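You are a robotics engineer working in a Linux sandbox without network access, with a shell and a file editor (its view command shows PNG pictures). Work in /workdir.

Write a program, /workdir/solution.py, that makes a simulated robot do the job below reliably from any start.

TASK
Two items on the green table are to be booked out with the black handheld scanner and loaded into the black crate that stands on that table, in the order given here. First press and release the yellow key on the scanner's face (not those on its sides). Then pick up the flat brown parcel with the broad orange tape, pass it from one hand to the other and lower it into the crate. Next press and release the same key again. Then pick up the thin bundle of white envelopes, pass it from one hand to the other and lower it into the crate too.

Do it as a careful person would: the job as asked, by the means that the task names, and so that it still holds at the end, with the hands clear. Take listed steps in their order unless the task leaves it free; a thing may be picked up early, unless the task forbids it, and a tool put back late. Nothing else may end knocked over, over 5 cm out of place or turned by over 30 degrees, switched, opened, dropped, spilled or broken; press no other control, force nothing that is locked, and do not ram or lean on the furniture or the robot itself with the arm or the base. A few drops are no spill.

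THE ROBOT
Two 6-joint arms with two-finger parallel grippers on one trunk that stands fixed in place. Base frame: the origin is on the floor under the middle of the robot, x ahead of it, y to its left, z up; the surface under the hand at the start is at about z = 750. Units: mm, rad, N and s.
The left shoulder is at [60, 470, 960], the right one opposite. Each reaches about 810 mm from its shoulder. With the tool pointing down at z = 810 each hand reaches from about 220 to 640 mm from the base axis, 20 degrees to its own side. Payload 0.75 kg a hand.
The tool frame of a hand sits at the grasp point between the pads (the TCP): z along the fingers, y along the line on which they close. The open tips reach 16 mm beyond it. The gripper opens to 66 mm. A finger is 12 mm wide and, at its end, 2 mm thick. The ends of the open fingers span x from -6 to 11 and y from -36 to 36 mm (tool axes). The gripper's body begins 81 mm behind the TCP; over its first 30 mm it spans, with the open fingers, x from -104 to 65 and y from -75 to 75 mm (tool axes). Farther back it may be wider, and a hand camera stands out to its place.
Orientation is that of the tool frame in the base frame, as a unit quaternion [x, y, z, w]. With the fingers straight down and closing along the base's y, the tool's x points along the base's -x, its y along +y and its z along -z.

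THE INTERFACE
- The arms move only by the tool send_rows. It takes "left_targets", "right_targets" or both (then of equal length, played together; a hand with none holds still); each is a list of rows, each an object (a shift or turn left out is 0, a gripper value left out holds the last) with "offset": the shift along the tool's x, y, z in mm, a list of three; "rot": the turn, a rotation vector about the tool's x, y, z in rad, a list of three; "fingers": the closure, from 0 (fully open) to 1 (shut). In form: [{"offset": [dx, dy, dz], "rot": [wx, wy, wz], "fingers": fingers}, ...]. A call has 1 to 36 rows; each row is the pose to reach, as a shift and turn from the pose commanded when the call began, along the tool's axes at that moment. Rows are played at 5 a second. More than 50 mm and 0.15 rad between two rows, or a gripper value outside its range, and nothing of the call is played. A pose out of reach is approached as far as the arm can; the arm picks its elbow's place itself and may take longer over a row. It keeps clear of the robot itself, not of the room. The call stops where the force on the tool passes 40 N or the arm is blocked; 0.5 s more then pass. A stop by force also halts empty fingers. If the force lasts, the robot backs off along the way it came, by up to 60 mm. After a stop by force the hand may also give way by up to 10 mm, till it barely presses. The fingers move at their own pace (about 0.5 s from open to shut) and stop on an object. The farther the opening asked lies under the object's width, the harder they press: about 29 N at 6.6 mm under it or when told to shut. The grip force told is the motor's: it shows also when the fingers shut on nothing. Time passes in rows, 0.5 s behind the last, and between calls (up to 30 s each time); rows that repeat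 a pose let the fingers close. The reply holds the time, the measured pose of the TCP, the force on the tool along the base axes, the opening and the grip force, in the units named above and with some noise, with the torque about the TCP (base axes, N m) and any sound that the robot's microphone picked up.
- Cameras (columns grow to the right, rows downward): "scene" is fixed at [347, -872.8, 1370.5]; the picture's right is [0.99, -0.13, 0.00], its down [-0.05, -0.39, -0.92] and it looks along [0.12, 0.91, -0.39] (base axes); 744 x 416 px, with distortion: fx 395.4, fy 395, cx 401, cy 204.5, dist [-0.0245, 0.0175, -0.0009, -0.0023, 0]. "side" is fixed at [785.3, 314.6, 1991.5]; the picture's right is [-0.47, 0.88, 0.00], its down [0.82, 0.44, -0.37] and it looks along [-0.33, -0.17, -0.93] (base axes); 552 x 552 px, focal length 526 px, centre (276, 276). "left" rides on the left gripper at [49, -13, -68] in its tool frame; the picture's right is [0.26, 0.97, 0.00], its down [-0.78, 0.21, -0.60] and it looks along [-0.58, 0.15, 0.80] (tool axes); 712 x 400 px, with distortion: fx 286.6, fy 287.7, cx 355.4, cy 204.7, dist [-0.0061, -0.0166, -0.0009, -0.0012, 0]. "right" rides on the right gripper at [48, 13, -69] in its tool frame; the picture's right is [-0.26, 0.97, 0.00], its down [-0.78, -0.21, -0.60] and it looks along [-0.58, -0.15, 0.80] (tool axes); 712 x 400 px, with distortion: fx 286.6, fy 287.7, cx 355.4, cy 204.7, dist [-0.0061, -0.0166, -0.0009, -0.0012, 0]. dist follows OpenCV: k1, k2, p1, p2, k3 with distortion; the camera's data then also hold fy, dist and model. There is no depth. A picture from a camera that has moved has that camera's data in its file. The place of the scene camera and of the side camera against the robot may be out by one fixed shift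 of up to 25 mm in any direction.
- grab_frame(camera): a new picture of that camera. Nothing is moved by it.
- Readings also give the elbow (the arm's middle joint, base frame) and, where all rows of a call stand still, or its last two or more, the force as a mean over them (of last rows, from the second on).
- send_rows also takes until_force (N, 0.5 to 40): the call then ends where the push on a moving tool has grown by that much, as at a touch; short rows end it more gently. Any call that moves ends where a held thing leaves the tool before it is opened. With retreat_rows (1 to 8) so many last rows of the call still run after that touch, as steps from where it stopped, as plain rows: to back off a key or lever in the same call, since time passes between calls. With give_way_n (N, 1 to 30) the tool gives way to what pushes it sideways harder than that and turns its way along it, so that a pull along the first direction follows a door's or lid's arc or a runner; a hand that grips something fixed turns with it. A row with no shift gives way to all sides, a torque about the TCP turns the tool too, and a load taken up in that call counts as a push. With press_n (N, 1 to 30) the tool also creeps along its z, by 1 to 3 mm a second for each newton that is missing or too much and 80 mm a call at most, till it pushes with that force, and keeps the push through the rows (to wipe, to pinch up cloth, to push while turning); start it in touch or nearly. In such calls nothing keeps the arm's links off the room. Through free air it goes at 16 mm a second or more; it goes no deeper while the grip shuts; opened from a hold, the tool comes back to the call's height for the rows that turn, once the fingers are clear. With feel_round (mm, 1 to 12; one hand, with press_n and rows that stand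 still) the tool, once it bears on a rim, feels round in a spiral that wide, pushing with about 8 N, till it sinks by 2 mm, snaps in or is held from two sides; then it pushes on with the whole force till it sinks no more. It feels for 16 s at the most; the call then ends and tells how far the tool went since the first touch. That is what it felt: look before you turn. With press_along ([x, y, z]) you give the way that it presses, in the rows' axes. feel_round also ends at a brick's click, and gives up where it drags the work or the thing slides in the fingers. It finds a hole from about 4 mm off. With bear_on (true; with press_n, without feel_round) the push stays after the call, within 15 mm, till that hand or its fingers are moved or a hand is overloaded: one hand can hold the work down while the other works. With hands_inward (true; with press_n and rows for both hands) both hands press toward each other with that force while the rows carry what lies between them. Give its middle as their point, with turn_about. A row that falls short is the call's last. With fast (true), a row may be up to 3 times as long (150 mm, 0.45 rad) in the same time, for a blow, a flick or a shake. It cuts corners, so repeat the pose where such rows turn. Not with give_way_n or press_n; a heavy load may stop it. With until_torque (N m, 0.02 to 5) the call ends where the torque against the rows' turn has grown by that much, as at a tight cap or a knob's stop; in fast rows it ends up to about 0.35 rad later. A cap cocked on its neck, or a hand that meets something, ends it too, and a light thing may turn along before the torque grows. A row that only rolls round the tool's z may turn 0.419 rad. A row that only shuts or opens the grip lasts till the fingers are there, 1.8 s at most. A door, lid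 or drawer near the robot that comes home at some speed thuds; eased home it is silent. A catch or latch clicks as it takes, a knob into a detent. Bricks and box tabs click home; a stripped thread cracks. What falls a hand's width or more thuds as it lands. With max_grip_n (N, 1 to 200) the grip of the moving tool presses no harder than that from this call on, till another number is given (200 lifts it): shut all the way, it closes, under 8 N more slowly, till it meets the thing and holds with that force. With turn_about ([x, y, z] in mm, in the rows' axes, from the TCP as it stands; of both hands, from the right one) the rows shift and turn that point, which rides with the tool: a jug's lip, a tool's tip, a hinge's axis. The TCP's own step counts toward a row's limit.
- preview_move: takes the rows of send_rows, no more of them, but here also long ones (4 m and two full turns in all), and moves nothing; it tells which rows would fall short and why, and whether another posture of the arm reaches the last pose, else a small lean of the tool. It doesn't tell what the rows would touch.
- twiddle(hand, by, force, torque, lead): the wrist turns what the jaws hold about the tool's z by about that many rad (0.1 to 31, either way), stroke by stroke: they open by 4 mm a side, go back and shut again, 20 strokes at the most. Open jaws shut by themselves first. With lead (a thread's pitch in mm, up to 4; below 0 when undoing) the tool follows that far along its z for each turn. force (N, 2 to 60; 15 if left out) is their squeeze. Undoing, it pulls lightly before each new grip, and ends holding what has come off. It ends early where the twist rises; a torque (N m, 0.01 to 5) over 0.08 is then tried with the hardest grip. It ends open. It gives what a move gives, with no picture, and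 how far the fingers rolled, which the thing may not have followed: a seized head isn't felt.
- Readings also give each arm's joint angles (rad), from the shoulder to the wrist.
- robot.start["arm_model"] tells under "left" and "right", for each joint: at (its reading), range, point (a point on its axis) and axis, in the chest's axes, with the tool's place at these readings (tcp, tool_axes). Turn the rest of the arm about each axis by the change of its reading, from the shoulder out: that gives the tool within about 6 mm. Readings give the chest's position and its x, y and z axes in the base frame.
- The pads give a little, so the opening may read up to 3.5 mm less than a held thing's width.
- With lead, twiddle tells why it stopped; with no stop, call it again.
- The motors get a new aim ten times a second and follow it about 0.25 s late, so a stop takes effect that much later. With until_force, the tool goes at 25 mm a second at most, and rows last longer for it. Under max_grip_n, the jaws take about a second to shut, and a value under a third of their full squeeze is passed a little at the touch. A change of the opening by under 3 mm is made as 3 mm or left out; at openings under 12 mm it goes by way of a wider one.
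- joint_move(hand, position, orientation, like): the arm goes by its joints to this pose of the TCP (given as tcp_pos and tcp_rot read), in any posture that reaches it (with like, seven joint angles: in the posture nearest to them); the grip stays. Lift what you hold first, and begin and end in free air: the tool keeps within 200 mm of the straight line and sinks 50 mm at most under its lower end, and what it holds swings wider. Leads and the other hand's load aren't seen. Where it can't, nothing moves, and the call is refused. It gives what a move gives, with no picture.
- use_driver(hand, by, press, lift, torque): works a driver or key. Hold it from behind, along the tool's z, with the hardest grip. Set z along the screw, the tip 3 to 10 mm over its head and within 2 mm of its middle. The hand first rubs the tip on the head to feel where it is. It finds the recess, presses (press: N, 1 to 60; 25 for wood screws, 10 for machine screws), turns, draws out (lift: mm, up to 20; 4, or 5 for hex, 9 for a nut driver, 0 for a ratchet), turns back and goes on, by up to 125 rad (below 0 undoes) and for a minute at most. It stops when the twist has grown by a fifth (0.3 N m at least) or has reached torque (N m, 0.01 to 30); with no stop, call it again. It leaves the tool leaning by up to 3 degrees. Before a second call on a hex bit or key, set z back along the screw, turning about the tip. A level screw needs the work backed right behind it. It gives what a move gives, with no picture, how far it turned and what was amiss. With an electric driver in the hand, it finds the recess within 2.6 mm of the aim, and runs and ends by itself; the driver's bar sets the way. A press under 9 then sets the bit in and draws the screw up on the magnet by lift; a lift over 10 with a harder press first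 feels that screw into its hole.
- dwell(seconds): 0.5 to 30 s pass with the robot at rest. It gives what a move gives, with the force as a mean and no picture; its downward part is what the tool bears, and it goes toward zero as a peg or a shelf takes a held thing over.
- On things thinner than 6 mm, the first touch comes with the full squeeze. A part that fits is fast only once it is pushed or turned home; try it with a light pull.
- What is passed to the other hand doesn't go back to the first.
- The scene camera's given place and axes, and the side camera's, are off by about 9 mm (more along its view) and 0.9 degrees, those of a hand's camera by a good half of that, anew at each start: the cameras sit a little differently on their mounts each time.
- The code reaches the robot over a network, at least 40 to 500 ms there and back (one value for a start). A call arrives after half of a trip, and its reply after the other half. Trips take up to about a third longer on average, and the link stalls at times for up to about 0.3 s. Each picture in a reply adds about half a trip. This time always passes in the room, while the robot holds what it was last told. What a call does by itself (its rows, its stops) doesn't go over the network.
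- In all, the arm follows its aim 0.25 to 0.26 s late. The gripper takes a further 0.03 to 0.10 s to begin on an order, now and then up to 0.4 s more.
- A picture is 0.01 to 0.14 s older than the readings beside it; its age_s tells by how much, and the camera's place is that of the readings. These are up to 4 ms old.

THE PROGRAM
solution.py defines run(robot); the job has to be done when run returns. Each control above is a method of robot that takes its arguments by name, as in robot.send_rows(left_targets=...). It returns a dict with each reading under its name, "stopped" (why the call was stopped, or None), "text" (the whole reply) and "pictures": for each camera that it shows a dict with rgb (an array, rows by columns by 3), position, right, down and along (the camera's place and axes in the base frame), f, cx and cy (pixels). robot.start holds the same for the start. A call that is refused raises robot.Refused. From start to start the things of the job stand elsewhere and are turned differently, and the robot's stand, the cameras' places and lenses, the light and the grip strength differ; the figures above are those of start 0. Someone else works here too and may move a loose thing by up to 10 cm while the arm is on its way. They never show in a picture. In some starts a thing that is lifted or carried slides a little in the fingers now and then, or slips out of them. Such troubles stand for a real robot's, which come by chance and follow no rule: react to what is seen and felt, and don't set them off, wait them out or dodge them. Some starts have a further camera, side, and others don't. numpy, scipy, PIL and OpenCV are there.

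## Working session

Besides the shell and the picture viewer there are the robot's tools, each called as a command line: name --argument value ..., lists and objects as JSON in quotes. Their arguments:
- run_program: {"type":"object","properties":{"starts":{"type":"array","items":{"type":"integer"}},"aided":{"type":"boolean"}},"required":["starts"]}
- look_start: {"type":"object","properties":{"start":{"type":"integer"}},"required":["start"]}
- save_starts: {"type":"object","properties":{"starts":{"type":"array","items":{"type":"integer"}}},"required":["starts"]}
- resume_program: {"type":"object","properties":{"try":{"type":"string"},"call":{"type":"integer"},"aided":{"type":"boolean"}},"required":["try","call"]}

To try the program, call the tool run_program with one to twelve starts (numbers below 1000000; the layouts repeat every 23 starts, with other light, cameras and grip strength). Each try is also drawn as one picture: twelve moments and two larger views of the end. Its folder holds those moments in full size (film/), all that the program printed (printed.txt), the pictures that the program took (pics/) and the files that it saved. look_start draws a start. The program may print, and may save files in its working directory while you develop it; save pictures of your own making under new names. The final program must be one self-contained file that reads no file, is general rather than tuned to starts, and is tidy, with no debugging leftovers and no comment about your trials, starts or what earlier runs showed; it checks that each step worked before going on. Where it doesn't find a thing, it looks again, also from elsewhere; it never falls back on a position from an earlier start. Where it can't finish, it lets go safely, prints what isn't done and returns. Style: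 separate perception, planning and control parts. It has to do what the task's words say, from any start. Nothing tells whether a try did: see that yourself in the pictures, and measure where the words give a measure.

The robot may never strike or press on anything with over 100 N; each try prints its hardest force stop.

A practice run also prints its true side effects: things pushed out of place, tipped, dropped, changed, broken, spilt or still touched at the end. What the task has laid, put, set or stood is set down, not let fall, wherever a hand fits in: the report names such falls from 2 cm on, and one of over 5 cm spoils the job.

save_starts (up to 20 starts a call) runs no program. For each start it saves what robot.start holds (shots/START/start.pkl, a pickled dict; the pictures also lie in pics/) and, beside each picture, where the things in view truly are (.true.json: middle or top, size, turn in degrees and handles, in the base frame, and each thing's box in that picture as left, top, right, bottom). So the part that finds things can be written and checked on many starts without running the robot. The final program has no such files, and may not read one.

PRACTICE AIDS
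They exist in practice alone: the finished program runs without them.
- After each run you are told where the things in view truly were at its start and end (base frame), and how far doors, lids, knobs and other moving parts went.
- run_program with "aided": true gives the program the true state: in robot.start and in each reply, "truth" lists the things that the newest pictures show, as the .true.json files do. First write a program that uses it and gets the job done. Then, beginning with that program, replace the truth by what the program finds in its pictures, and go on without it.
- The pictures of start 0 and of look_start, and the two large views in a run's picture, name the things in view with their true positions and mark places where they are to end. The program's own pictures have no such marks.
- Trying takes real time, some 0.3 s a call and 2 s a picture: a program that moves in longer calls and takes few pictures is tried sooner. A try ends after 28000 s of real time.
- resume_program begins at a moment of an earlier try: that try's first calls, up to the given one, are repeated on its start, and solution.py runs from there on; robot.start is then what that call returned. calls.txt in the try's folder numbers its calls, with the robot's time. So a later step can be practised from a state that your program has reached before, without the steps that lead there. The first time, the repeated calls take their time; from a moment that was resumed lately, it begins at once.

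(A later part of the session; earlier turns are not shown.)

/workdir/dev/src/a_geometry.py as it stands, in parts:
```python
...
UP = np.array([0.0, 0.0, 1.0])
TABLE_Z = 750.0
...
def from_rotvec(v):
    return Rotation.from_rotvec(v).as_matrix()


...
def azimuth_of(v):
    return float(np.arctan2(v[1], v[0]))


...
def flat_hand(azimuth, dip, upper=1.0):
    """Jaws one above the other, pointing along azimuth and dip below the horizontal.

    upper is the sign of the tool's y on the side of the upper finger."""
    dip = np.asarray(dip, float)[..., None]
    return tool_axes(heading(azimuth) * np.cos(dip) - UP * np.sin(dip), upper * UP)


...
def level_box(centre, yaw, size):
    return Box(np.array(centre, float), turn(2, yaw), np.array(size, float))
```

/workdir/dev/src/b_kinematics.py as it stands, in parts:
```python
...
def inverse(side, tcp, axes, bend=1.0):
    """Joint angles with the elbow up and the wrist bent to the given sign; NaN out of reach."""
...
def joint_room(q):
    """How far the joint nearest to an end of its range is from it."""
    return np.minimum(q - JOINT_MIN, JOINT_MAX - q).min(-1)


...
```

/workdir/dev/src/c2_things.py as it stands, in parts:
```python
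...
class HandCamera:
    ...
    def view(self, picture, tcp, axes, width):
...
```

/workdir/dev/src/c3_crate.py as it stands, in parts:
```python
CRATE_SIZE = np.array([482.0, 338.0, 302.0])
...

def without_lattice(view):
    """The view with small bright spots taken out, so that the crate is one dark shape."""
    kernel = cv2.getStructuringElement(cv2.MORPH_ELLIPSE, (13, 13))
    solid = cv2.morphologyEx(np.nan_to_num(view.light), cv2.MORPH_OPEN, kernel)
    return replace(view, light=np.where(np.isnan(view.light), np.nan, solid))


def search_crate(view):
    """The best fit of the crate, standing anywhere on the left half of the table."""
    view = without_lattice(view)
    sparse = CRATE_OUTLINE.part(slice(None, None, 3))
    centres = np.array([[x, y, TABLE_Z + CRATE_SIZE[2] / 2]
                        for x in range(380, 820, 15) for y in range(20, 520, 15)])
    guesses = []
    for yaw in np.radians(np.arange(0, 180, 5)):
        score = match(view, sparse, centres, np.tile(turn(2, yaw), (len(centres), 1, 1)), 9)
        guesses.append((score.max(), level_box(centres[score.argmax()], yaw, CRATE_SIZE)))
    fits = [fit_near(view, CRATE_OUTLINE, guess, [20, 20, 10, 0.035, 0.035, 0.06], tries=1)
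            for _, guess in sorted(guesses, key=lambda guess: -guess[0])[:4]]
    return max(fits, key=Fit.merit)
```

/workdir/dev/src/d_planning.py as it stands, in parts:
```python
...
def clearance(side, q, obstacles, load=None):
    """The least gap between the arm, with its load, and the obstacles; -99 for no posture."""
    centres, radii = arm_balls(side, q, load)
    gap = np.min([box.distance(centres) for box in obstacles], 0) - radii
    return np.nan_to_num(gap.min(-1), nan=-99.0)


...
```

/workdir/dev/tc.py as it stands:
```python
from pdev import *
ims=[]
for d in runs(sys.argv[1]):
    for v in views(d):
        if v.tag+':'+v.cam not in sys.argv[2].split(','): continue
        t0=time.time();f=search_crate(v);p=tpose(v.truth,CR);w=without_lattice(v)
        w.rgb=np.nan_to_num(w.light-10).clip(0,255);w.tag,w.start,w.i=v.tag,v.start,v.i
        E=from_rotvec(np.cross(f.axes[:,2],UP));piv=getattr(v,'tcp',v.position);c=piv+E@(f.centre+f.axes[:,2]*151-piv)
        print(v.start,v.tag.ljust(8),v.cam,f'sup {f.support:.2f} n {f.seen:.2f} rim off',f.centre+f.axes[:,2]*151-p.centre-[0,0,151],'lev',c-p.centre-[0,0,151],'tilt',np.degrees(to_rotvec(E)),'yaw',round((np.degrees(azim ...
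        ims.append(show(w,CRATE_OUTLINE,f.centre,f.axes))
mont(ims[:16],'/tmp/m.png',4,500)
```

View /tmp/m.png

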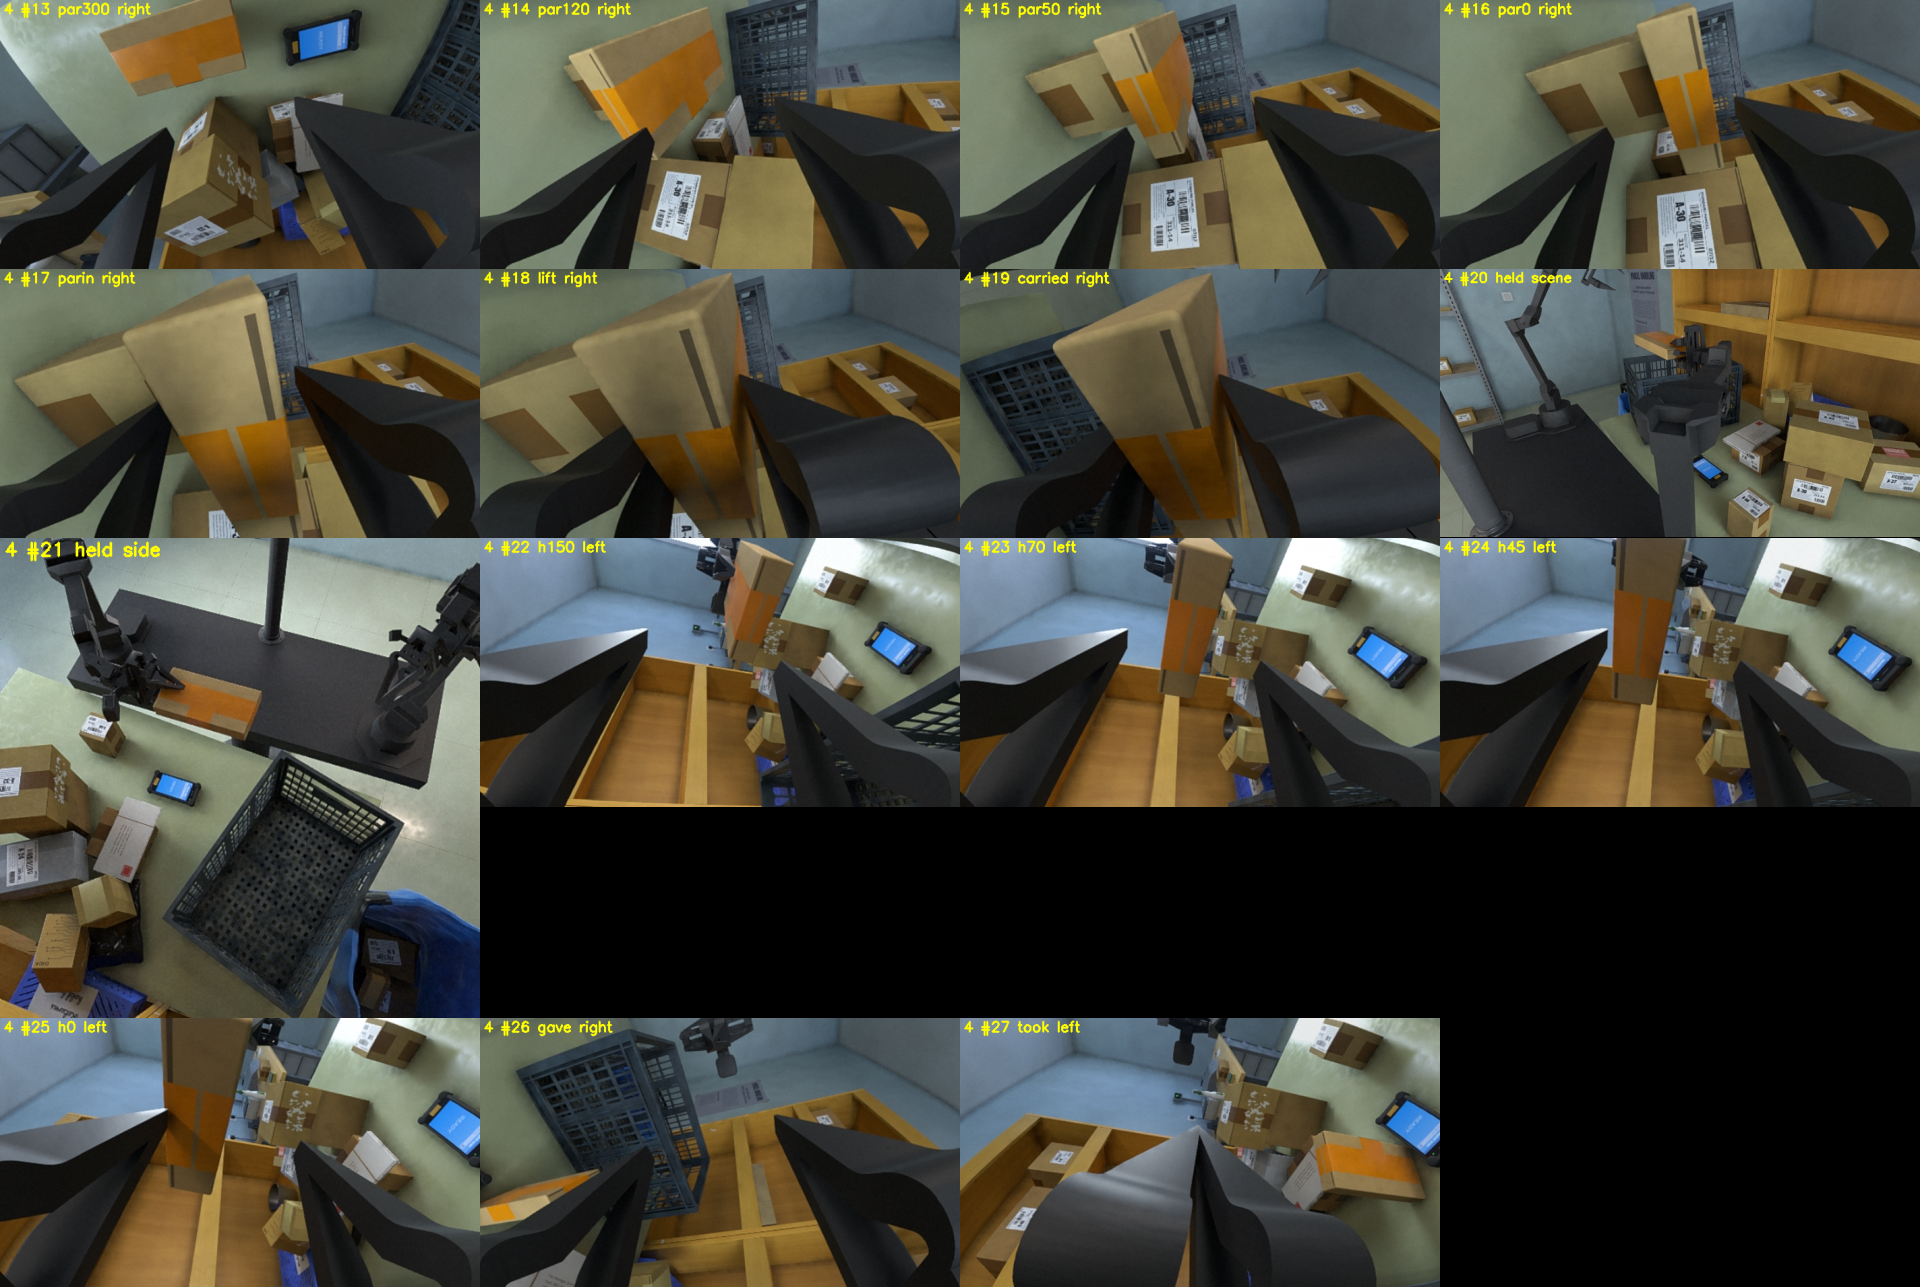

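```bash
cd /workdir/dev; cat > feas3.py <<'E'
import numpy as np,json,glob
exec(''.join(open(f'/workdir/dev/src/{n}.py').read() for n in ('a_geometry','b_kinematics','d_planning')))
np.set_printoptions(precision=2,suppress=True,linewidth=190)
for o in ([0,0,0],[-50,0,0],[0,50,0],[0,-50,0],[-50,-50,0],[-50,50,0]):
    o=np.array(o,float)
    ob={'big':[level_box(o+[658,-388,988],-1.152,[200,190,120]),level_box(o+[646,-374,839],-1.047,[150,168,178])],'scanner':[level_box(o+[460,-80,760],0,[80,160,21])],'table':[level_box([700,0,700],0,[1000,1500,100])],'upright':[level_box(o+[380,-350,812],0,[85,85,125])]}
    g=o+[666-112+22,-120,848]
    print(o)
    for dip in (0,5,10,15,20):
      for daz in (0,15):
        A=flat_hand(np.radians(daz),np.radians(dip))
        for bend in (-1,1):
            q=np.array([inverse('right',g-b*A[:,2],A,bend) for b in (0,30,60)])
            if np.isnan(q).any(): continue
            print('  dip',dip,'az',daz,bend,q[0],q[2],'room',joint_room(q).min().round(2),{k:int(clearance('right',q,v).min()) for k,v in ob.items()})
E
python feas3.py
```

```text
[0. 0. 0.]
  dip 0 az 0 -1 [ 0.84  0.97  1.48  0.96 -1.13  1.02] [ 0.94  0.9   1.67  1.02 -1.25  1.09] room 0.25 {'big': 141, 'scanner': 5, 'table': 25, 'upright': 77}
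  dip 0 az 0 1 [ 0.84  0.97  1.48 -2.18  1.13 -2.12] [ 0.94  0.9   1.67 -2.12  1.25 -2.05] room 0.25 {'big': 141, 'scanner': 5, 'table': 25, 'upright': 77}
  dip 0 az 15 -1 [ 0.75  0.91  1.64  0.56 -1.06  1.27] [ 0.82  0.82  1.88  0.6  -1.2   1.33] room 0.31 {'big': 104, 'scanner': 5, 'table': 26, 'upright': 33}
  dip 0 az 15 1 [ 0.75  0.91  1.64 -2.58  1.06 -1.87] [ 0.82  0.82  1.88 -2.54  1.2  -1.81] room 0.31 {'big': 104, 'scanner': 5, 'table': 26, 'upright': 33}
  dip 5 az 0 -1 [ 0.83  0.93  1.5   1.02 -1.04  0.97] [ 0.94  0.84  1.7   1.08 -1.15  1.04] room 0.29 {'big': 139, 'scanner': 13, 'table': 34, 'upright': 77}
  dip 5 az 0 1 [ 0.83  0.93  1.5  -2.12  1.04 -2.17] [ 0.94  0.84  1.7  -2.07  1.15 -2.1 ] room 0.29 {'big': 139, 'scanner': 13, 'table': 34, 'upright': 77}
  dip 5 az 15 -1 [ 0.74  0.86  1.66  0.61 -0.95  1.23] [ 0.82  0.76  1.9   0.64 -1.08  1.29] room 0.36 {'big': 104, 'scanner': 13, 'table': 34, 'upright': 33}
  dip 5 az 15 1 [ 0.74  0.86  1.66 -2.54  0.95 -1.91] [ 0.82  0.76  1.9  -2.51  1.08 -1.85] room 0.36 {'big': 104, 'scanner': 13, 'table': 34, 'upright': 33}
  dip 10 az 0 -1 [ 0.83  0.89  1.51  1.1  -0.95  0.91] [ 0.93  0.78  1.71  1.14 -1.05  0.97] room 0.33 {'big': 135, 'scanner': 22, 'table': 40, 'upright': 77}
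  dip 10 az 0 1 [ 0.83  0.89  1.51 -2.04  0.95 -2.23] [ 0.93  0.78  1.71 -2.    1.05 -2.17] room 0.33 {'big': 135, 'scanner': 22, 'table': 40, 'upright': 77}
  dip 10 az 15 -1 [ 0.74  0.82  1.67  0.66 -0.84  1.18] [ 0.81  0.7   1.91  0.68 -0.96  1.24] room 0.4 {'big': 101, 'scanner': 22, 'table': 40, 'upright': 34}
  dip 10 az 15 1 [ 0.74  0.82  1.67 -2.48  0.84 -1.96] [ 0.81  0.7   1.91 -2.46  0.96 -1.9 ] room 0.4 {'big': 101, 'scanner': 22, 'table': 40, 'upright': 34}
  dip 15 az 0 -1 [ 0.83  0.85  1.51  1.19 -0.87  0.83] [ 0.92  0.73  1.71  1.23 -0.96  0.89] room 0.37 {'big': 130, 'scanner': 26, 'table': 45, 'upright': 78}
  dip 15 az 0 1 [ 0.83  0.85  1.51 -1.95  0.87 -2.31] [ 0.92  0.73  1.71 -1.92  0.96 -2.25] room 0.37 {'big': 130, 'scanner': 26, 'table': 45, 'upright': 78}
  dip 15 az 15 -1 [ 0.74  0.78  1.66  0.73 -0.73  1.11] [ 0.81  0.64  1.91  0.75 -0.83  1.17] room 0.44 {'big': 97, 'scanner': 27, 'table': 45, 'upright': 38}
  dip 15 az 15 1 [ 0.74  0.78  1.66 -2.41  0.73 -2.03] [ 0.81  0.64  1.91 -2.4   0.83 -1.97] room 0.44 {'big': 97, 'scanner': 27, 'table': 45, 'upright': 38}
  dip 20 az 0 -1 [ 0.82  0.82  1.5   1.3  -0.79  0.72] [ 0.91  0.69  1.69  1.33 -0.87  0.78] room 0.4 {'big': 126, 'scanner': 31, 'table': 51, 'upright': 80}
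  dip 20 az 0 1 [ 0.82  0.82  1.5  -1.84  0.79 -2.42] [ 0.91  0.69  1.69 -1.81  0.87 -2.36] room 0.4 {'big': 126, 'scanner': 31, 'table': 51, 'upright': 80}
  dip 20 az 15 -1 [ 0.73  0.75  1.65  0.83 -0.62  1.01] [ 0.8   0.6   1.89  0.84 -0.7   1.07] room 0.47 {'big': 93, 'scanner': 32, 'table': 51, 'upright': 45}
  dip 20 az 15 1 [ 0.73  0.75  1.65 -2.31  0.62 -2.13] [ 0.8   0.6   1.89 -2.3   0.7  -2.07] room 0.47 {'big': 93, 'scanner': 32, 'table': 51, 'upright': 45}
[-50.   0.   0.]
  dip 0 az 0 -1 [ 0.92  0.91  1.64  1.01 -1.23  1.08] [ 1.04  0.85  1.8   1.09 -1.33  1.14] room 0.31 {'big': 141, 'scanner': 5, 'table': 25, 'upright': 77}
  dip 0 az 0 1 [ 0.92  0.91  1.64 -2.13  1.23 -2.06] [ 1.04  0.85  1.8  -2.05  1.33 -2.  ] room 0.31 {'big': 141, 'scanner': 5, 'table': 25, 'upright': 77}
  dip 0 az 15 -1 [ 0.83  0.85  1.81  0.62 -1.17  1.29] [ 0.92  0.78  2.01  0.69 -1.3   1.35] room 0.37 {'big': 104, 'scanner': 5, 'table': 25, 'upright': 33}
  dip 0 az 15 1 [ 0.83  0.85  1.81 -2.52  1.17 -1.85] [ 0.92  0.78  2.01 -2.45  1.3  -1.79] room 0.37 {'big': 104, 'scanner': 5, 'table': 25, 'upright': 33}
  dip 5 az 0 -1 [ 0.92  0.86  1.66  1.06 -1.14  1.04] [ 1.04  0.79  1.82  1.14 -1.23  1.09] room 0.36 {'big': 139, 'scanner': 13, 'table': 34, 'upright': 77}
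  dip 5 az 0 1 [ 0.92  0.86  1.66 -2.08  1.14 -2.1 ] [ 1.04  0.79  1.82 -2.    1.23 -2.05] room 0.36 {'big': 139, 'scanner': 13, 'table': 34, 'upright': 77}
  dip 5 az 15 -1 [ 0.83  0.8   1.82  0.66 -1.06  1.26] [ 0.92  0.71  2.04  0.72 -1.18  1.32] room 0.42 {'big': 104, 'scanner': 13, 'table': 34, 'upright': 33}
  dip 5 az 15 1 [ 0.83  0.8   1.82 -2.48  1.06 -1.88] [ 0.92  0.71  2.04 -2.42  1.18 -1.83] room 0.42 {'big': 104, 'scanner': 13, 'table': 34, 'upright': 33}
  dip 10 az 0 -1 [ 0.91  0.82  1.67  1.13 -1.04  0.98] [ 1.03  0.73  1.83  1.2  -1.13  1.03] room 0.4 {'big': 135, 'scanner': 22, 'table': 40, 'upright': 77}
  dip 10 az 0 1 [ 0.91  0.82  1.67 -2.02  1.04 -2.16] [ 1.03  0.73  1.83 -1.94  1.13 -2.11] room 0.4 {'big': 135, 'scanner': 22, 'table': 40, 'upright': 77}
  dip 10 az 15 -1 [ 0.83  0.76  1.83  0.71 -0.94  1.22] [ 0.91  0.65  2.05  0.76 -1.05  1.26] room 0.47 {'big': 101, 'scanner': 22, 'table': 40, 'upright': 34}
  dip 10 az 15 1 [ 0.83  0.76  1.83 -2.43  0.94 -1.93] [ 0.91  0.65  2.05 -2.38  1.05 -1.88] room 0.47 {'big': 101, 'scanner': 22, 'table': 40, 'upright': 34}
  dip 15 az 0 -1 [ 0.91  0.78  1.67  1.2  -0.96  0.91] [ 1.02  0.67  1.84  1.27 -1.04  0.95] room 0.44 {'big': 130, 'scanner': 26, 'table': 45, 'upright': 78}
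  dip 15 az 0 1 [ 0.91  0.78  1.67 -1.94  0.96 -2.23] [ 1.02  0.67  1.84 -1.87  1.04 -2.19] room 0.44 {'big': 130, 'scanner': 26, 'table': 45, 'upright': 78}
  dip 15 az 15 -1 [ 0.82  0.71  1.83  0.77 -0.83  1.15] [ 0.91  0.59  2.04  0.81 -0.92  1.19] room 0.51 {'big': 97, 'scanner': 27, 'table': 45, 'upright': 38}
  dip 15 az 15 1 [ 0.82  0.71  1.83 -2.37  0.83 -1.99] [ 0.91  0.59  2.04 -2.33  0.92 -1.95] room 0.51 {'big': 97, 'scanner': 27, 'table': 45, 'upright': 38}
  dip 20 az 0 -1 [ 0.9   0.75  1.67  1.29 -0.87  0.82] [ 1.01  0.62  1.83  1.36 -0.95  0.85] room 0.48 {'big': 126, 'scanner': 31, 'table': 51, 'upright': 80}
  dip 20 az 0 1 [ 0.9   0.75  1.67 -1.85  0.87 -2.32] [ 1.01  0.62  1.83 -1.78  0.95 -2.29] room 0.48 {'big': 126, 'scanner': 31, 'table': 51, 'upright': 80}
  dip 20 az 15 -1 [ 0.81  0.68  1.82  0.85 -0.72  1.07] [ 0.89  0.53  2.03  0.89 -0.79  1.1 ] room 0.54 {'big': 93, 'scanner': 32, 'table': 51, 'upright': 45}
  dip 20 az 15 1 [ 0.81  0.68  1.82 -2.29  0.72 -2.07] [ 0.89  0.53  2.03 -2.25  0.79 -2.04] room 0.54 {'big': 93, 'scanner': 32, 'table': 51, 'upright': 45}
[ 0. 50.  0.]
  dip 0 az 0 -1 [ 0.9   1.06  1.26  1.07 -1.1   0.87] [ 1.    0.98  1.46  1.11 -1.22  0.96] room 0.16 {'big': 141, 'scanner': 5, 'table': 26, 'upright': 77}
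  dip 0 az 0 1 [ 0.9   1.06  1.26 -2.07  1.1  -2.27] [ 1.    0.98  1.46 -2.03  1.22 -2.19] room 0.16 {'big': 141, 'scanner': 5, 'table': 26, 'upright': 77}
  dip 0 az 15 -1 [ 0.82  0.98  1.46  0.69 -1.    1.15] [ 0.9   0.88  1.71  0.71 -1.14  1.22] room 0.24 {'big': 104, 'scanner': 5, 'table': 25, 'upright': 33}
  dip 0 az 15 1 [ 0.82  0.98  1.46 -2.45  1.   -1.99] [ 0.9   0.88  1.71 -2.43  1.14 -1.92] room 0.24 {'big': 104, 'scanner': 5, 'table': 25, 'upright': 33}
  dip 5 az 0 -1 [ 0.9   1.02  1.28  1.15 -1.03  0.82] [ 1.    0.92  1.49  1.18 -1.13  0.9 ] room 0.2 {'big': 139, 'scanner': 13, 'table': 34, 'upright': 77}
  dip 5 az 0 1 [ 0.9   1.02  1.28 -1.99  1.03 -2.32] [ 1.    0.92  1.49 -1.96  1.13 -2.24] room 0.2 {'big': 139, 'scanner': 13, 'table': 34, 'upright': 77}
  dip 5 az 15 -1 [ 0.82  0.94  1.48  0.75 -0.9   1.1 ] [ 0.9   0.82  1.73  0.76 -1.03  1.18] room 0.29 {'big': 104, 'scanner': 13, 'table': 34, 'upright': 33}
  dip 5 az 15 1 [ 0.82  0.94  1.48 -2.4   0.9  -2.04] [ 0.9   0.82  1.73 -2.38  1.03 -1.96] room 0.29 {'big': 104, 'scanner': 13, 'table': 34, 'upright': 33}
  dip 10 az 0 -1 [ 0.9   0.98  1.29  1.24 -0.95  0.75] [ 0.99  0.87  1.5   1.26 -1.05  0.83] room 0.24 {'big': 135, 'scanner': 22, 'table': 40, 'upright': 77}
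  dip 10 az 0 1 [ 0.9   0.98  1.29 -1.9   0.95 -2.39] [ 0.99  0.87  1.5  -1.88  1.05 -2.31] room 0.24 {'big': 135, 'scanner': 22, 'table': 40, 'upright': 77}
  dip 10 az 15 -1 [ 0.82  0.9   1.49  0.82 -0.8   1.04] [ 0.89  0.77  1.74  0.82 -0.91  1.11] room 0.32 {'big': 101, 'scanner': 22, 'table': 40, 'upright': 34}
  dip 10 az 15 1 [ 0.82  0.9   1.49 -2.32  0.8  -2.11] [ 0.89  0.77  1.74 -2.32  0.91 -2.03] room 0.32 {'big': 101, 'scanner': 22, 'table': 40, 'upright': 34}
  dip 15 az 0 -1 [ 0.89  0.95  1.29  1.34 -0.88  0.66] [ 0.99  0.82  1.5   1.36 -0.97  0.74] room 0.27 {'big': 130, 'scanner': 26, 'table': 45, 'upright': 78}
  dip 15 az 0 1 [ 0.89  0.95  1.29 -1.8   0.88 -2.48] [ 0.99  0.82  1.5  -1.79  0.97 -2.4 ] room 0.27 {'big': 130, 'scanner': 26, 'table': 45, 'upright': 78}
  dip 15 az 15 -1 [ 0.82  0.86  1.48  0.92 -0.7   0.94] [ 0.89  0.72  1.74  0.91 -0.8   1.03] room 0.36 {'big': 97, 'scanner': 27, 'table': 45, 'upright': 38}
  dip 15 az 15 1 [ 0.82  0.86  1.48 -2.23  0.7  -2.2 ] [ 0.89  0.72  1.74 -2.23  0.8  -2.12] room 0.36 {'big': 97, 'scanner': 27, 'table': 45, 'upright': 38}
  dip 20 az 0 -1 [ 0.88  0.92  1.28  1.47 -0.82  0.55] [ 0.97  0.79  1.49  1.47 -0.9   0.63] room 0.3 {'big': 126, 'scanner': 31, 'table': 51, 'upright': 80}
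  dip 20 az 0 1 [ 0.88  0.92  1.28 -1.67  0.82 -2.6 ] [ 0.97  0.79  1.49 -1.67  0.9  -2.51] room 0.3 {'big': 126, 'scanner': 31, 'table': 51, 'upright': 80}
  dip 20 az 15 -1 [ 0.81  0.84  1.47  1.05 -0.6   0.82] [ 0.88  0.68  1.72  1.02 -0.69  0.9 ] room 0.39 {'big': 93, 'scanner': 32, 'table': 51, 'upright': 45}
  dip 20 az 15 1 [ 0.81  0.84  1.47 -2.09  0.6  -2.32] [ 0.88  0.68  1.72 -2.12  0.69 -2.24] room 0.39 {'big': 93, 'scanner': 32, 'table': 51, 'upright': 45}
[  0. -50.   0.]
  dip 0 az 0 -1 [ 0.76  0.9   1.66  0.85 -1.16  1.15] [ 0.86  0.83  1.85  0.92 -1.28  1.21] room 0.32 {'big': 141, 'scanner': 5, 'table': 26, 'upright': 77}
  dip 0 az 0 1 [ 0.76  0.9   1.66 -2.29  1.16 -1.99] [ 0.86  0.83  1.85 -2.22  1.28 -1.93] room 0.32 {'big': 141, 'scanner': 5, 'table': 25, 'upright': 77}
  dip 0 az 15 -1 [ 0.66  0.85  1.79  0.44 -1.12  1.37] [ 0.72  0.78  2.02  0.48 -1.27  1.42] room 0.37 {'big': 104, 'scanner': 5, 'table': 26, 'upright': 33}
  dip 0 az 15 1 [ 0.66  0.85  1.79 -2.7   1.12 -1.77] [ 0.72  0.78  2.02 -2.66  1.27 -1.72] room 0.35 {'big': 104, 'scanner': 5, 'table': 26, 'upright': 33}
  dip 5 az 0 -1 [ 0.76  0.86  1.68  0.9  -1.07  1.11] [ 0.86  0.77  1.87  0.96 -1.17  1.17] room 0.37 {'big': 139, 'scanner': 13, 'table': 34, 'upright': 77}
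  dip 5 az 0 1 [ 0.76  0.86  1.68 -2.24  1.07 -2.04] [ 0.86  0.77  1.87 -2.18  1.17 -1.98] room 0.37 {'big': 139, 'scanner': 13, 'table': 34, 'upright': 77}
  dip 5 az 15 -1 [ 0.65  0.81  1.81  0.47 -1.    1.34] [ 0.72  0.71  2.05  0.51 -1.14  1.39] room 0.42 {'big': 104, 'scanner': 13, 'table': 34, 'upright': 33}
  dip 5 az 15 1 [ 0.65  0.81  1.81 -2.67  1.   -1.8 ] [ 0.72  0.71  2.05 -2.64  1.14 -1.75] room 0.38 {'big': 104, 'scanner': 13, 'table': 34, 'upright': 33}
  dip 10 az 0 -1 [ 0.75  0.81  1.69  0.96 -0.97  1.05] [ 0.86  0.71  1.88  1.02 -1.06  1.1 ] room 0.41 {'big': 135, 'scanner': 22, 'table': 40, 'upright': 77}
  dip 10 az 0 1 [ 0.75  0.81  1.69 -2.18  0.97 -2.09] [ 0.86  0.71  1.88 -2.12  1.06 -2.04] room 0.41 {'big': 135, 'scanner': 22, 'table': 40, 'upright': 77}
  dip 10 az 15 -1 [ 0.65  0.76  1.82  0.51 -0.88  1.3 ] [ 0.72  0.64  2.05  0.54 -1.    1.35] room 0.46 {'big': 101, 'scanner': 22, 'table': 40, 'upright': 34}
  dip 10 az 15 1 [ 0.65  0.76  1.82 -2.64  0.88 -1.84] [ 0.72  0.64  2.05 -2.6   1.   -1.8 ] room 0.42 {'big': 101, 'scanner': 22, 'table': 40, 'upright': 34}
  dip 15 az 0 -1 [ 0.75  0.77  1.69  1.04 -0.87  0.98] [ 0.85  0.65  1.88  1.09 -0.96  1.02] room 0.45 {'big': 130, 'scanner': 26, 'table': 45, 'upright': 78}
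  dip 15 az 0 1 [ 0.75  0.77  1.69 -2.1   0.87 -2.17] [ 0.85  0.65  1.88 -2.05  0.96 -2.12] room 0.45 {'big': 130, 'scanner': 26, 'table': 45, 'upright': 78}
  dip 15 az 15 -1 [ 0.65  0.72  1.81  0.56 -0.76  1.25] [ 0.71  0.58  2.05  0.58 -0.86  1.29] room 0.5 {'big': 97, 'scanner': 27, 'table': 45, 'upright': 38}
  dip 15 az 15 1 [ 0.65  0.72  1.81 -2.59  0.76 -1.89] [ 0.71  0.58  2.05 -2.56  0.86 -1.85] room 0.47 {'big': 97, 'scanner': 27, 'table': 45, 'upright': 38}
  dip 20 az 0 -1 [ 0.74  0.74  1.68  1.14 -0.77  0.88] [ 0.83  0.61  1.87  1.18 -0.85  0.92] room 0.48 {'big': 126, 'scanner': 31, 'table': 51, 'upright': 80}
  dip 20 az 0 1 [ 0.74  0.74  1.68 -2.01  0.77 -2.26] [ 0.83  0.61  1.87 -1.96  0.85 -2.22] room 0.48 {'big': 126, 'scanner': 31, 'table': 51, 'upright': 80}
  dip 20 az 15 -1 [ 0.64  0.69  1.8   0.63 -0.64  1.18] [ 0.7   0.53  2.03  0.65 -0.72  1.21] room 0.53 {'big': 93, 'scanner': 32, 'table': 51, 'upright': 45}
  dip 20 az 15 1 [ 0.64  0.69  1.8  -2.51  0.64 -1.96] [ 0.7   0.53  2.03 -2.49  0.72 -1.93] room 0.53 {'big': 93, 'scanner': 32, 'table': 51, 'upright': 45}
[-50. -50.   0.]
  dip 0 az 0 -1 [ 0.84  0.84  1.82  0.9  -1.26  1.2 ] [ 0.97  0.79  1.98  1.   -1.36  1.26] room 0.38 {'big': 141, 'scanner': 5, 'table': 26, 'upright': 77}
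  dip 0 az 0 1 [ 0.84  0.84  1.82 -2.24  1.26 -1.94] [ 0.97  0.79  1.98 -2.14  1.36 -1.88] room 0.38 {'big': 141, 'scanner': 5, 'table': 26, 'upright': 77}
  dip 0 az 15 -1 [ 0.74  0.8   1.96  0.51 -1.23  1.39] [ 0.82  0.75  2.16  0.58 -1.37  1.44] room 0.42 {'big': 104, 'scanner': 5, 'table': 26, 'upright': 33}
  dip 0 az 15 1 [ 0.74  0.8   1.96 -2.63  1.23 -1.75] [ 0.82  0.75  2.16 -2.57  1.37 -1.7 ] room 0.42 {'big': 104, 'scanner': 5, 'table': 26, 'upright': 33}
  dip 5 az 0 -1 [ 0.84  0.79  1.84  0.95 -1.16  1.16] [ 0.97  0.72  2.    1.04 -1.26  1.21] room 0.43 {'big': 139, 'scanner': 13, 'table': 34, 'upright': 77}
  dip 5 az 0 1 [ 0.84  0.79  1.84 -2.2   1.16 -1.98] [ 0.97  0.72  2.   -2.1   1.26 -1.93] room 0.43 {'big': 139, 'scanner': 13, 'table': 34, 'upright': 77}
  dip 5 az 15 -1 [ 0.74  0.75  1.97  0.53 -1.12  1.36] [ 0.82  0.67  2.19  0.59 -1.24  1.41] room 0.47 {'big': 104, 'scanner': 13, 'table': 34, 'upright': 33}
  dip 5 az 15 1 [ 0.74  0.75  1.97 -2.61  1.12 -1.78] [ 0.82  0.67  2.19 -2.55  1.24 -1.73] room 0.44 {'big': 104, 'scanner': 13, 'table': 34, 'upright': 33}
  dip 10 az 0 -1 [ 0.84  0.75  1.85  1.   -1.06  1.11] [ 0.96  0.66  2.01  1.09 -1.15  1.15] room 0.47 {'big': 135, 'scanner': 22, 'table': 40, 'upright': 77}
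  dip 10 az 0 1 [ 0.84  0.75  1.85 -2.14  1.06 -2.03] [ 0.96  0.66  2.01 -2.06  1.15 -1.99] room 0.47 {'big': 135, 'scanner': 22, 'table': 40, 'upright': 77}
  dip 10 az 15 -1 [ 0.73  0.7   1.98  0.56 -0.99  1.33] [ 0.82  0.6   2.2   0.62 -1.1   1.37] room 0.52 {'big': 101, 'scanner': 22, 'table': 40, 'upright': 34}
  dip 10 az 15 1 [ 0.73  0.7   1.98 -2.58  0.99 -1.81] [ 0.82  0.6   2.2  -2.52  1.1  -1.77] room 0.48 {'big': 101, 'scanner': 22, 'table': 40, 'upright': 34}
  dip 15 az 0 -1 [ 0.83  0.71  1.85  1.06 -0.96  1.05] [ 0.95  0.6   2.02  1.14 -1.04  1.08] room 0.52 {'big': 130, 'scanner': 26, 'table': 45, 'upright': 78}
  dip 15 az 0 1 [ 0.83  0.71  1.85 -2.08  0.96 -2.09] [ 0.95  0.6   2.02 -2.    1.04 -2.07] room 0.52 {'big': 130, 'scanner': 26, 'table': 45, 'upright': 78}
  dip 15 az 15 -1 [ 0.73  0.65  1.98  0.61 -0.87  1.28] [ 0.81  0.53  2.2   0.66 -0.96  1.31] room 0.57 {'big': 97, 'scanner': 27, 'table': 45, 'upright': 38}
  dip 15 az 15 1 [ 0.73  0.65  1.98 -2.54  0.87 -1.86] [ 0.81  0.53  2.2  -2.48  0.96 -1.83] room 0.52 {'big': 97, 'scanner': 27, 'table': 45, 'upright': 38}
  dip 20 az 0 -1 [ 0.82  0.67  1.84  1.14 -0.86  0.96] [ 0.93  0.54  2.01  1.22 -0.93  0.98] room 0.55 {'big': 126, 'scanner': 31, 'table': 51, 'upright': 80}
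  dip 20 az 0 1 [ 0.82  0.67  1.84 -2.    0.86 -2.18] [ 0.93  0.54  2.01 -1.92  0.93 -2.16] room 0.55 {'big': 126, 'scanner': 31, 'table': 51, 'upright': 80}
  dip 20 az 15 -1 [ 0.72  0.61  1.97  0.66 -0.75  1.22] [ 0.8   0.47  2.18  0.72 -0.82  1.23] room 0.61 {'big': 93, 'scanner': 32, 'table': 51, 'upright': 45}
  dip 20 az 15 1 [ 0.72  0.61  1.97 -2.48  0.75 -1.93] [ 0.8   0.47  2.18 -2.42  0.82 -1.91] room 0.58 {'big': 93, 'scanner': 32, 'table': 51, 'upright': 45}
[-50.  50.   0.]
  dip 0 az 0 -1 [ 0.98  0.99  1.43  1.11 -1.2   0.94] [ 1.09  0.93  1.59  1.17 -1.3   1.01] room 0.23 {'big': 141, 'scanner': 5, 'table': 26, 'upright': 77}
  dip 0 az 0 1 [ 0.98  0.99  1.43 -2.04  1.2  -2.2 ] [ 1.09  0.93  1.59 -1.97  1.3  -2.14] room 0.23 {'big': 141, 'scanner': 5, 'table': 26, 'upright': 77}
  dip 0 az 15 -1 [ 0.91  0.91  1.63  0.74 -1.1   1.18] [ 1.    0.84  1.84  0.79 -1.23  1.25] room 0.31 {'big': 104, 'scanner': 5, 'table': 26, 'upright': 33}
  dip 0 az 15 1 [ 0.91  0.91  1.63 -2.4   1.1  -1.96] [ 1.    0.84  1.84 -2.35  1.23 -1.89] room 0.31 {'big': 104, 'scanner': 5, 'table': 26, 'upright': 33}
  dip 5 az 0 -1 [ 0.98  0.95  1.45  1.17 -1.12  0.9 ] [ 1.09  0.87  1.62  1.23 -1.21  0.95] room 0.27 {'big': 139, 'scanner': 13, 'table': 34, 'upright': 77}
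  dip 5 az 0 1 [ 0.98  0.95  1.45 -1.97  1.12 -2.25] [ 1.09  0.87  1.62 -1.91  1.21 -2.19] room 0.27 {'big': 139, 'scanner': 13, 'table': 34, 'upright': 77}
  dip 5 az 15 -1 [ 0.9   0.87  1.65  0.79 -1.    1.14] [ 1.    0.77  1.86  0.83 -1.12  1.2 ] room 0.35 {'big': 104, 'scanner': 13, 'table': 34, 'upright': 33}
  dip 5 az 15 1 [ 0.9   0.87  1.65 -2.35  1.   -2.  ] [ 1.    0.77  1.86 -2.31  1.12 -1.94] room 0.35 {'big': 104, 'scanner': 13, 'table': 34, 'upright': 33}
  dip 10 az 0 -1 [ 0.98  0.91  1.46  1.25 -1.04  0.83] [ 1.09  0.81  1.63  1.3  -1.13  0.89] room 0.31 {'big': 135, 'scanner': 22, 'table': 40, 'upright': 77}
  dip 10 az 0 1 [ 0.98  0.91  1.46 -1.89  1.04 -2.31] [ 1.09  0.81  1.63 -1.84  1.13 -2.25] room 0.31 {'big': 135, 'scanner': 22, 'table': 40, 'upright': 77}
  dip 10 az 15 -1 [ 0.9   0.83  1.65  0.85 -0.9   1.08] [ 0.99  0.71  1.87  0.89 -1.01  1.14] room 0.39 {'big': 101, 'scanner': 22, 'table': 40, 'upright': 34}
  dip 10 az 15 1 [ 0.9   0.83  1.65 -2.29  0.9  -2.06] [ 0.99  0.71  1.87 -2.25  1.01 -2.  ] room 0.39 {'big': 101, 'scanner': 22, 'table': 40, 'upright': 34}
  dip 15 az 0 -1 [ 0.97  0.87  1.46  1.34 -0.96  0.76] [ 1.08  0.76  1.63  1.38 -1.05  0.81] room 0.35 {'big': 130, 'scanner': 26, 'table': 45, 'upright': 78}
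  dip 15 az 0 1 [ 0.97  0.87  1.46 -1.81  0.96 -2.38] [ 1.08  0.76  1.63 -1.76  1.05 -2.33] room 0.35 {'big': 130, 'scanner': 26, 'table': 45, 'upright': 78}
  dip 15 az 15 -1 [ 0.9   0.79  1.65  0.93 -0.8   1.01] [ 0.98  0.66  1.87  0.96 -0.89  1.06] room 0.43 {'big': 97, 'scanner': 27, 'table': 45, 'upright': 38}
  dip 15 az 15 1 [ 0.9   0.79  1.65 -2.21  0.8  -2.13] [ 0.98  0.66  1.87 -2.18  0.89 -2.08] room 0.43 {'big': 97, 'scanner': 27, 'table': 45, 'upright': 38}
  dip 20 az 0 -1 [ 0.96  0.84  1.46  1.44 -0.89  0.66] [ 1.06  0.72  1.62  1.48 -0.97  0.71] room 0.38 {'big': 126, 'scanner': 31, 'table': 51, 'upright': 80}
  dip 20 az 0 1 [ 0.96  0.84  1.46 -1.7   0.89 -2.48] [ 1.06  0.72  1.62 -1.66  0.97 -2.43] room 0.38 {'big': 126, 'scanner': 31, 'table': 51, 'upright': 80}
  dip 20 az 15 -1 [ 0.89  0.76  1.64  1.03 -0.7   0.9 ] [ 0.97  0.61  1.86  1.06 -0.78  0.95] room 0.46 {'big': 93, 'scanner': 32, 'table': 51, 'upright': 45}
  dip 20 az 15 1 [ 0.89  0.76  1.64 -2.11  0.7  -2.24] [ 0.97  0.61  1.86 -2.08  0.78 -2.19] room 0.46 {'big': 93, 'scanner': 32, 'table': 51, 'upright': 45}
```

```bash
cd /workdir/dev; python - <<'E'
s=open('src/c3_crate.py').read()
a=s.index('def without_lattice');b=s.index('def search_crate')
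s=s[:a]+'''def black_and_vivid(view):
    """A grey view in which the crate is one flat, dark shape and all that is bright or coloured
    stands out from it."""
    light = np.nan_to_num(view.light)
    vivid = 2.5 * light.max(-1) - 1.5 * light.min(-1)
    vivid = cv2.morphologyEx(vivid, cv2.MORPH_OPEN, cv2.getStructuringElement(cv2.MORPH_ELLIPSE, (11, 11)))
    room = vivid[np.isfinite(view.light[..., 0])]
    black = 1.5 * np.percentile(room, 6)
    vivid = np.clip(vivid, black, 2.5 * black)[..., None]
    return replace(view, light=np.where(np.isnan(view.light), np.nan, vivid))


'''+s[b:].replace('without_lattice','black_and_vivid')+'''def stood_on_table(fit, pivot):
    """The crate, with the tilt and height that the camera's own error gave its fit taken out."""
    righting = from_rotvec(np.cross(fit.axes[:, 2], UP))
    centre = pivot + righting @ (fit.centre - pivot)
    return level_box([*centre[:2], TABLE_Z + CRATE_SIZE[2] / 2], azimuth_of(righting @ fit.axes[:, 0]), CRATE_SIZE)


'''
open('src/c3_crate.py','w').write(s)
s=open('tc.py').read().replace('without_lattice','black_and_vivid');open('tc.py','w').write(s)
E
python tc.py '014_*' sl1:left,sl2:left,start:scene,start:side
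```

```text
1 start    scene sup 0.57 n 0.99 rim off [ 63.6 -75.9  18.4] lev [ 55.6 -91.3 -49.6] tilt [-2.8  1.5  0. ] yaw -85.5 3.59
1 start    side sup 0.81 n 0.90 rim off [17.6 14.9 -1.6] lev [15.9 12.9 -2.4] tilt [-0.1  0.1  0. ] yaw -0.2 3.59
1 sl1      left sup 0.98 n 0.54 rim off [-1.9  5.7 -7.4] lev [ 3.8 -2.2 -5.1] tilt [-1.3 -0.9  0. ] yaw -2.0 3.43
1 sl2      left sup 0.84 n 0.81 rim off [ 0.  -1.2 -8.3] lev [ 5.1 -5.7 -5.8] tilt [-0.7 -0.8  0. ] yaw -2.4 3.55
4 start    scene sup 0.54 n 0.99 rim off [-2.5 -9.9 17.2] lev [ -5.5 -11.1   8.3] tilt [-0.2  0.5  0. ] yaw -1.2 3.34
4 start    side sup 0.90 n 0.97 rim off [ 1.  -6.9  1.9] lev [  1.  -12.8   1.6] tilt [-0.4  0.   0. ] yaw 0.5 3.29
4 sl1      left sup 0.92 n 0.59 rim off [ -4.  -16.3  -7.2] lev [ 9.2 -8.7  0.3] tilt [ 1.3 -2.2  0. ] yaw -0.3 3.32
4 sl2      left sup 0.77 n 0.81 rim off [ -6.6 -13.1 -10.3] lev [ 8.7 -7.4 -1.2] tilt [ 0.9 -2.5  0. ] yaw 0.3 3.25
```

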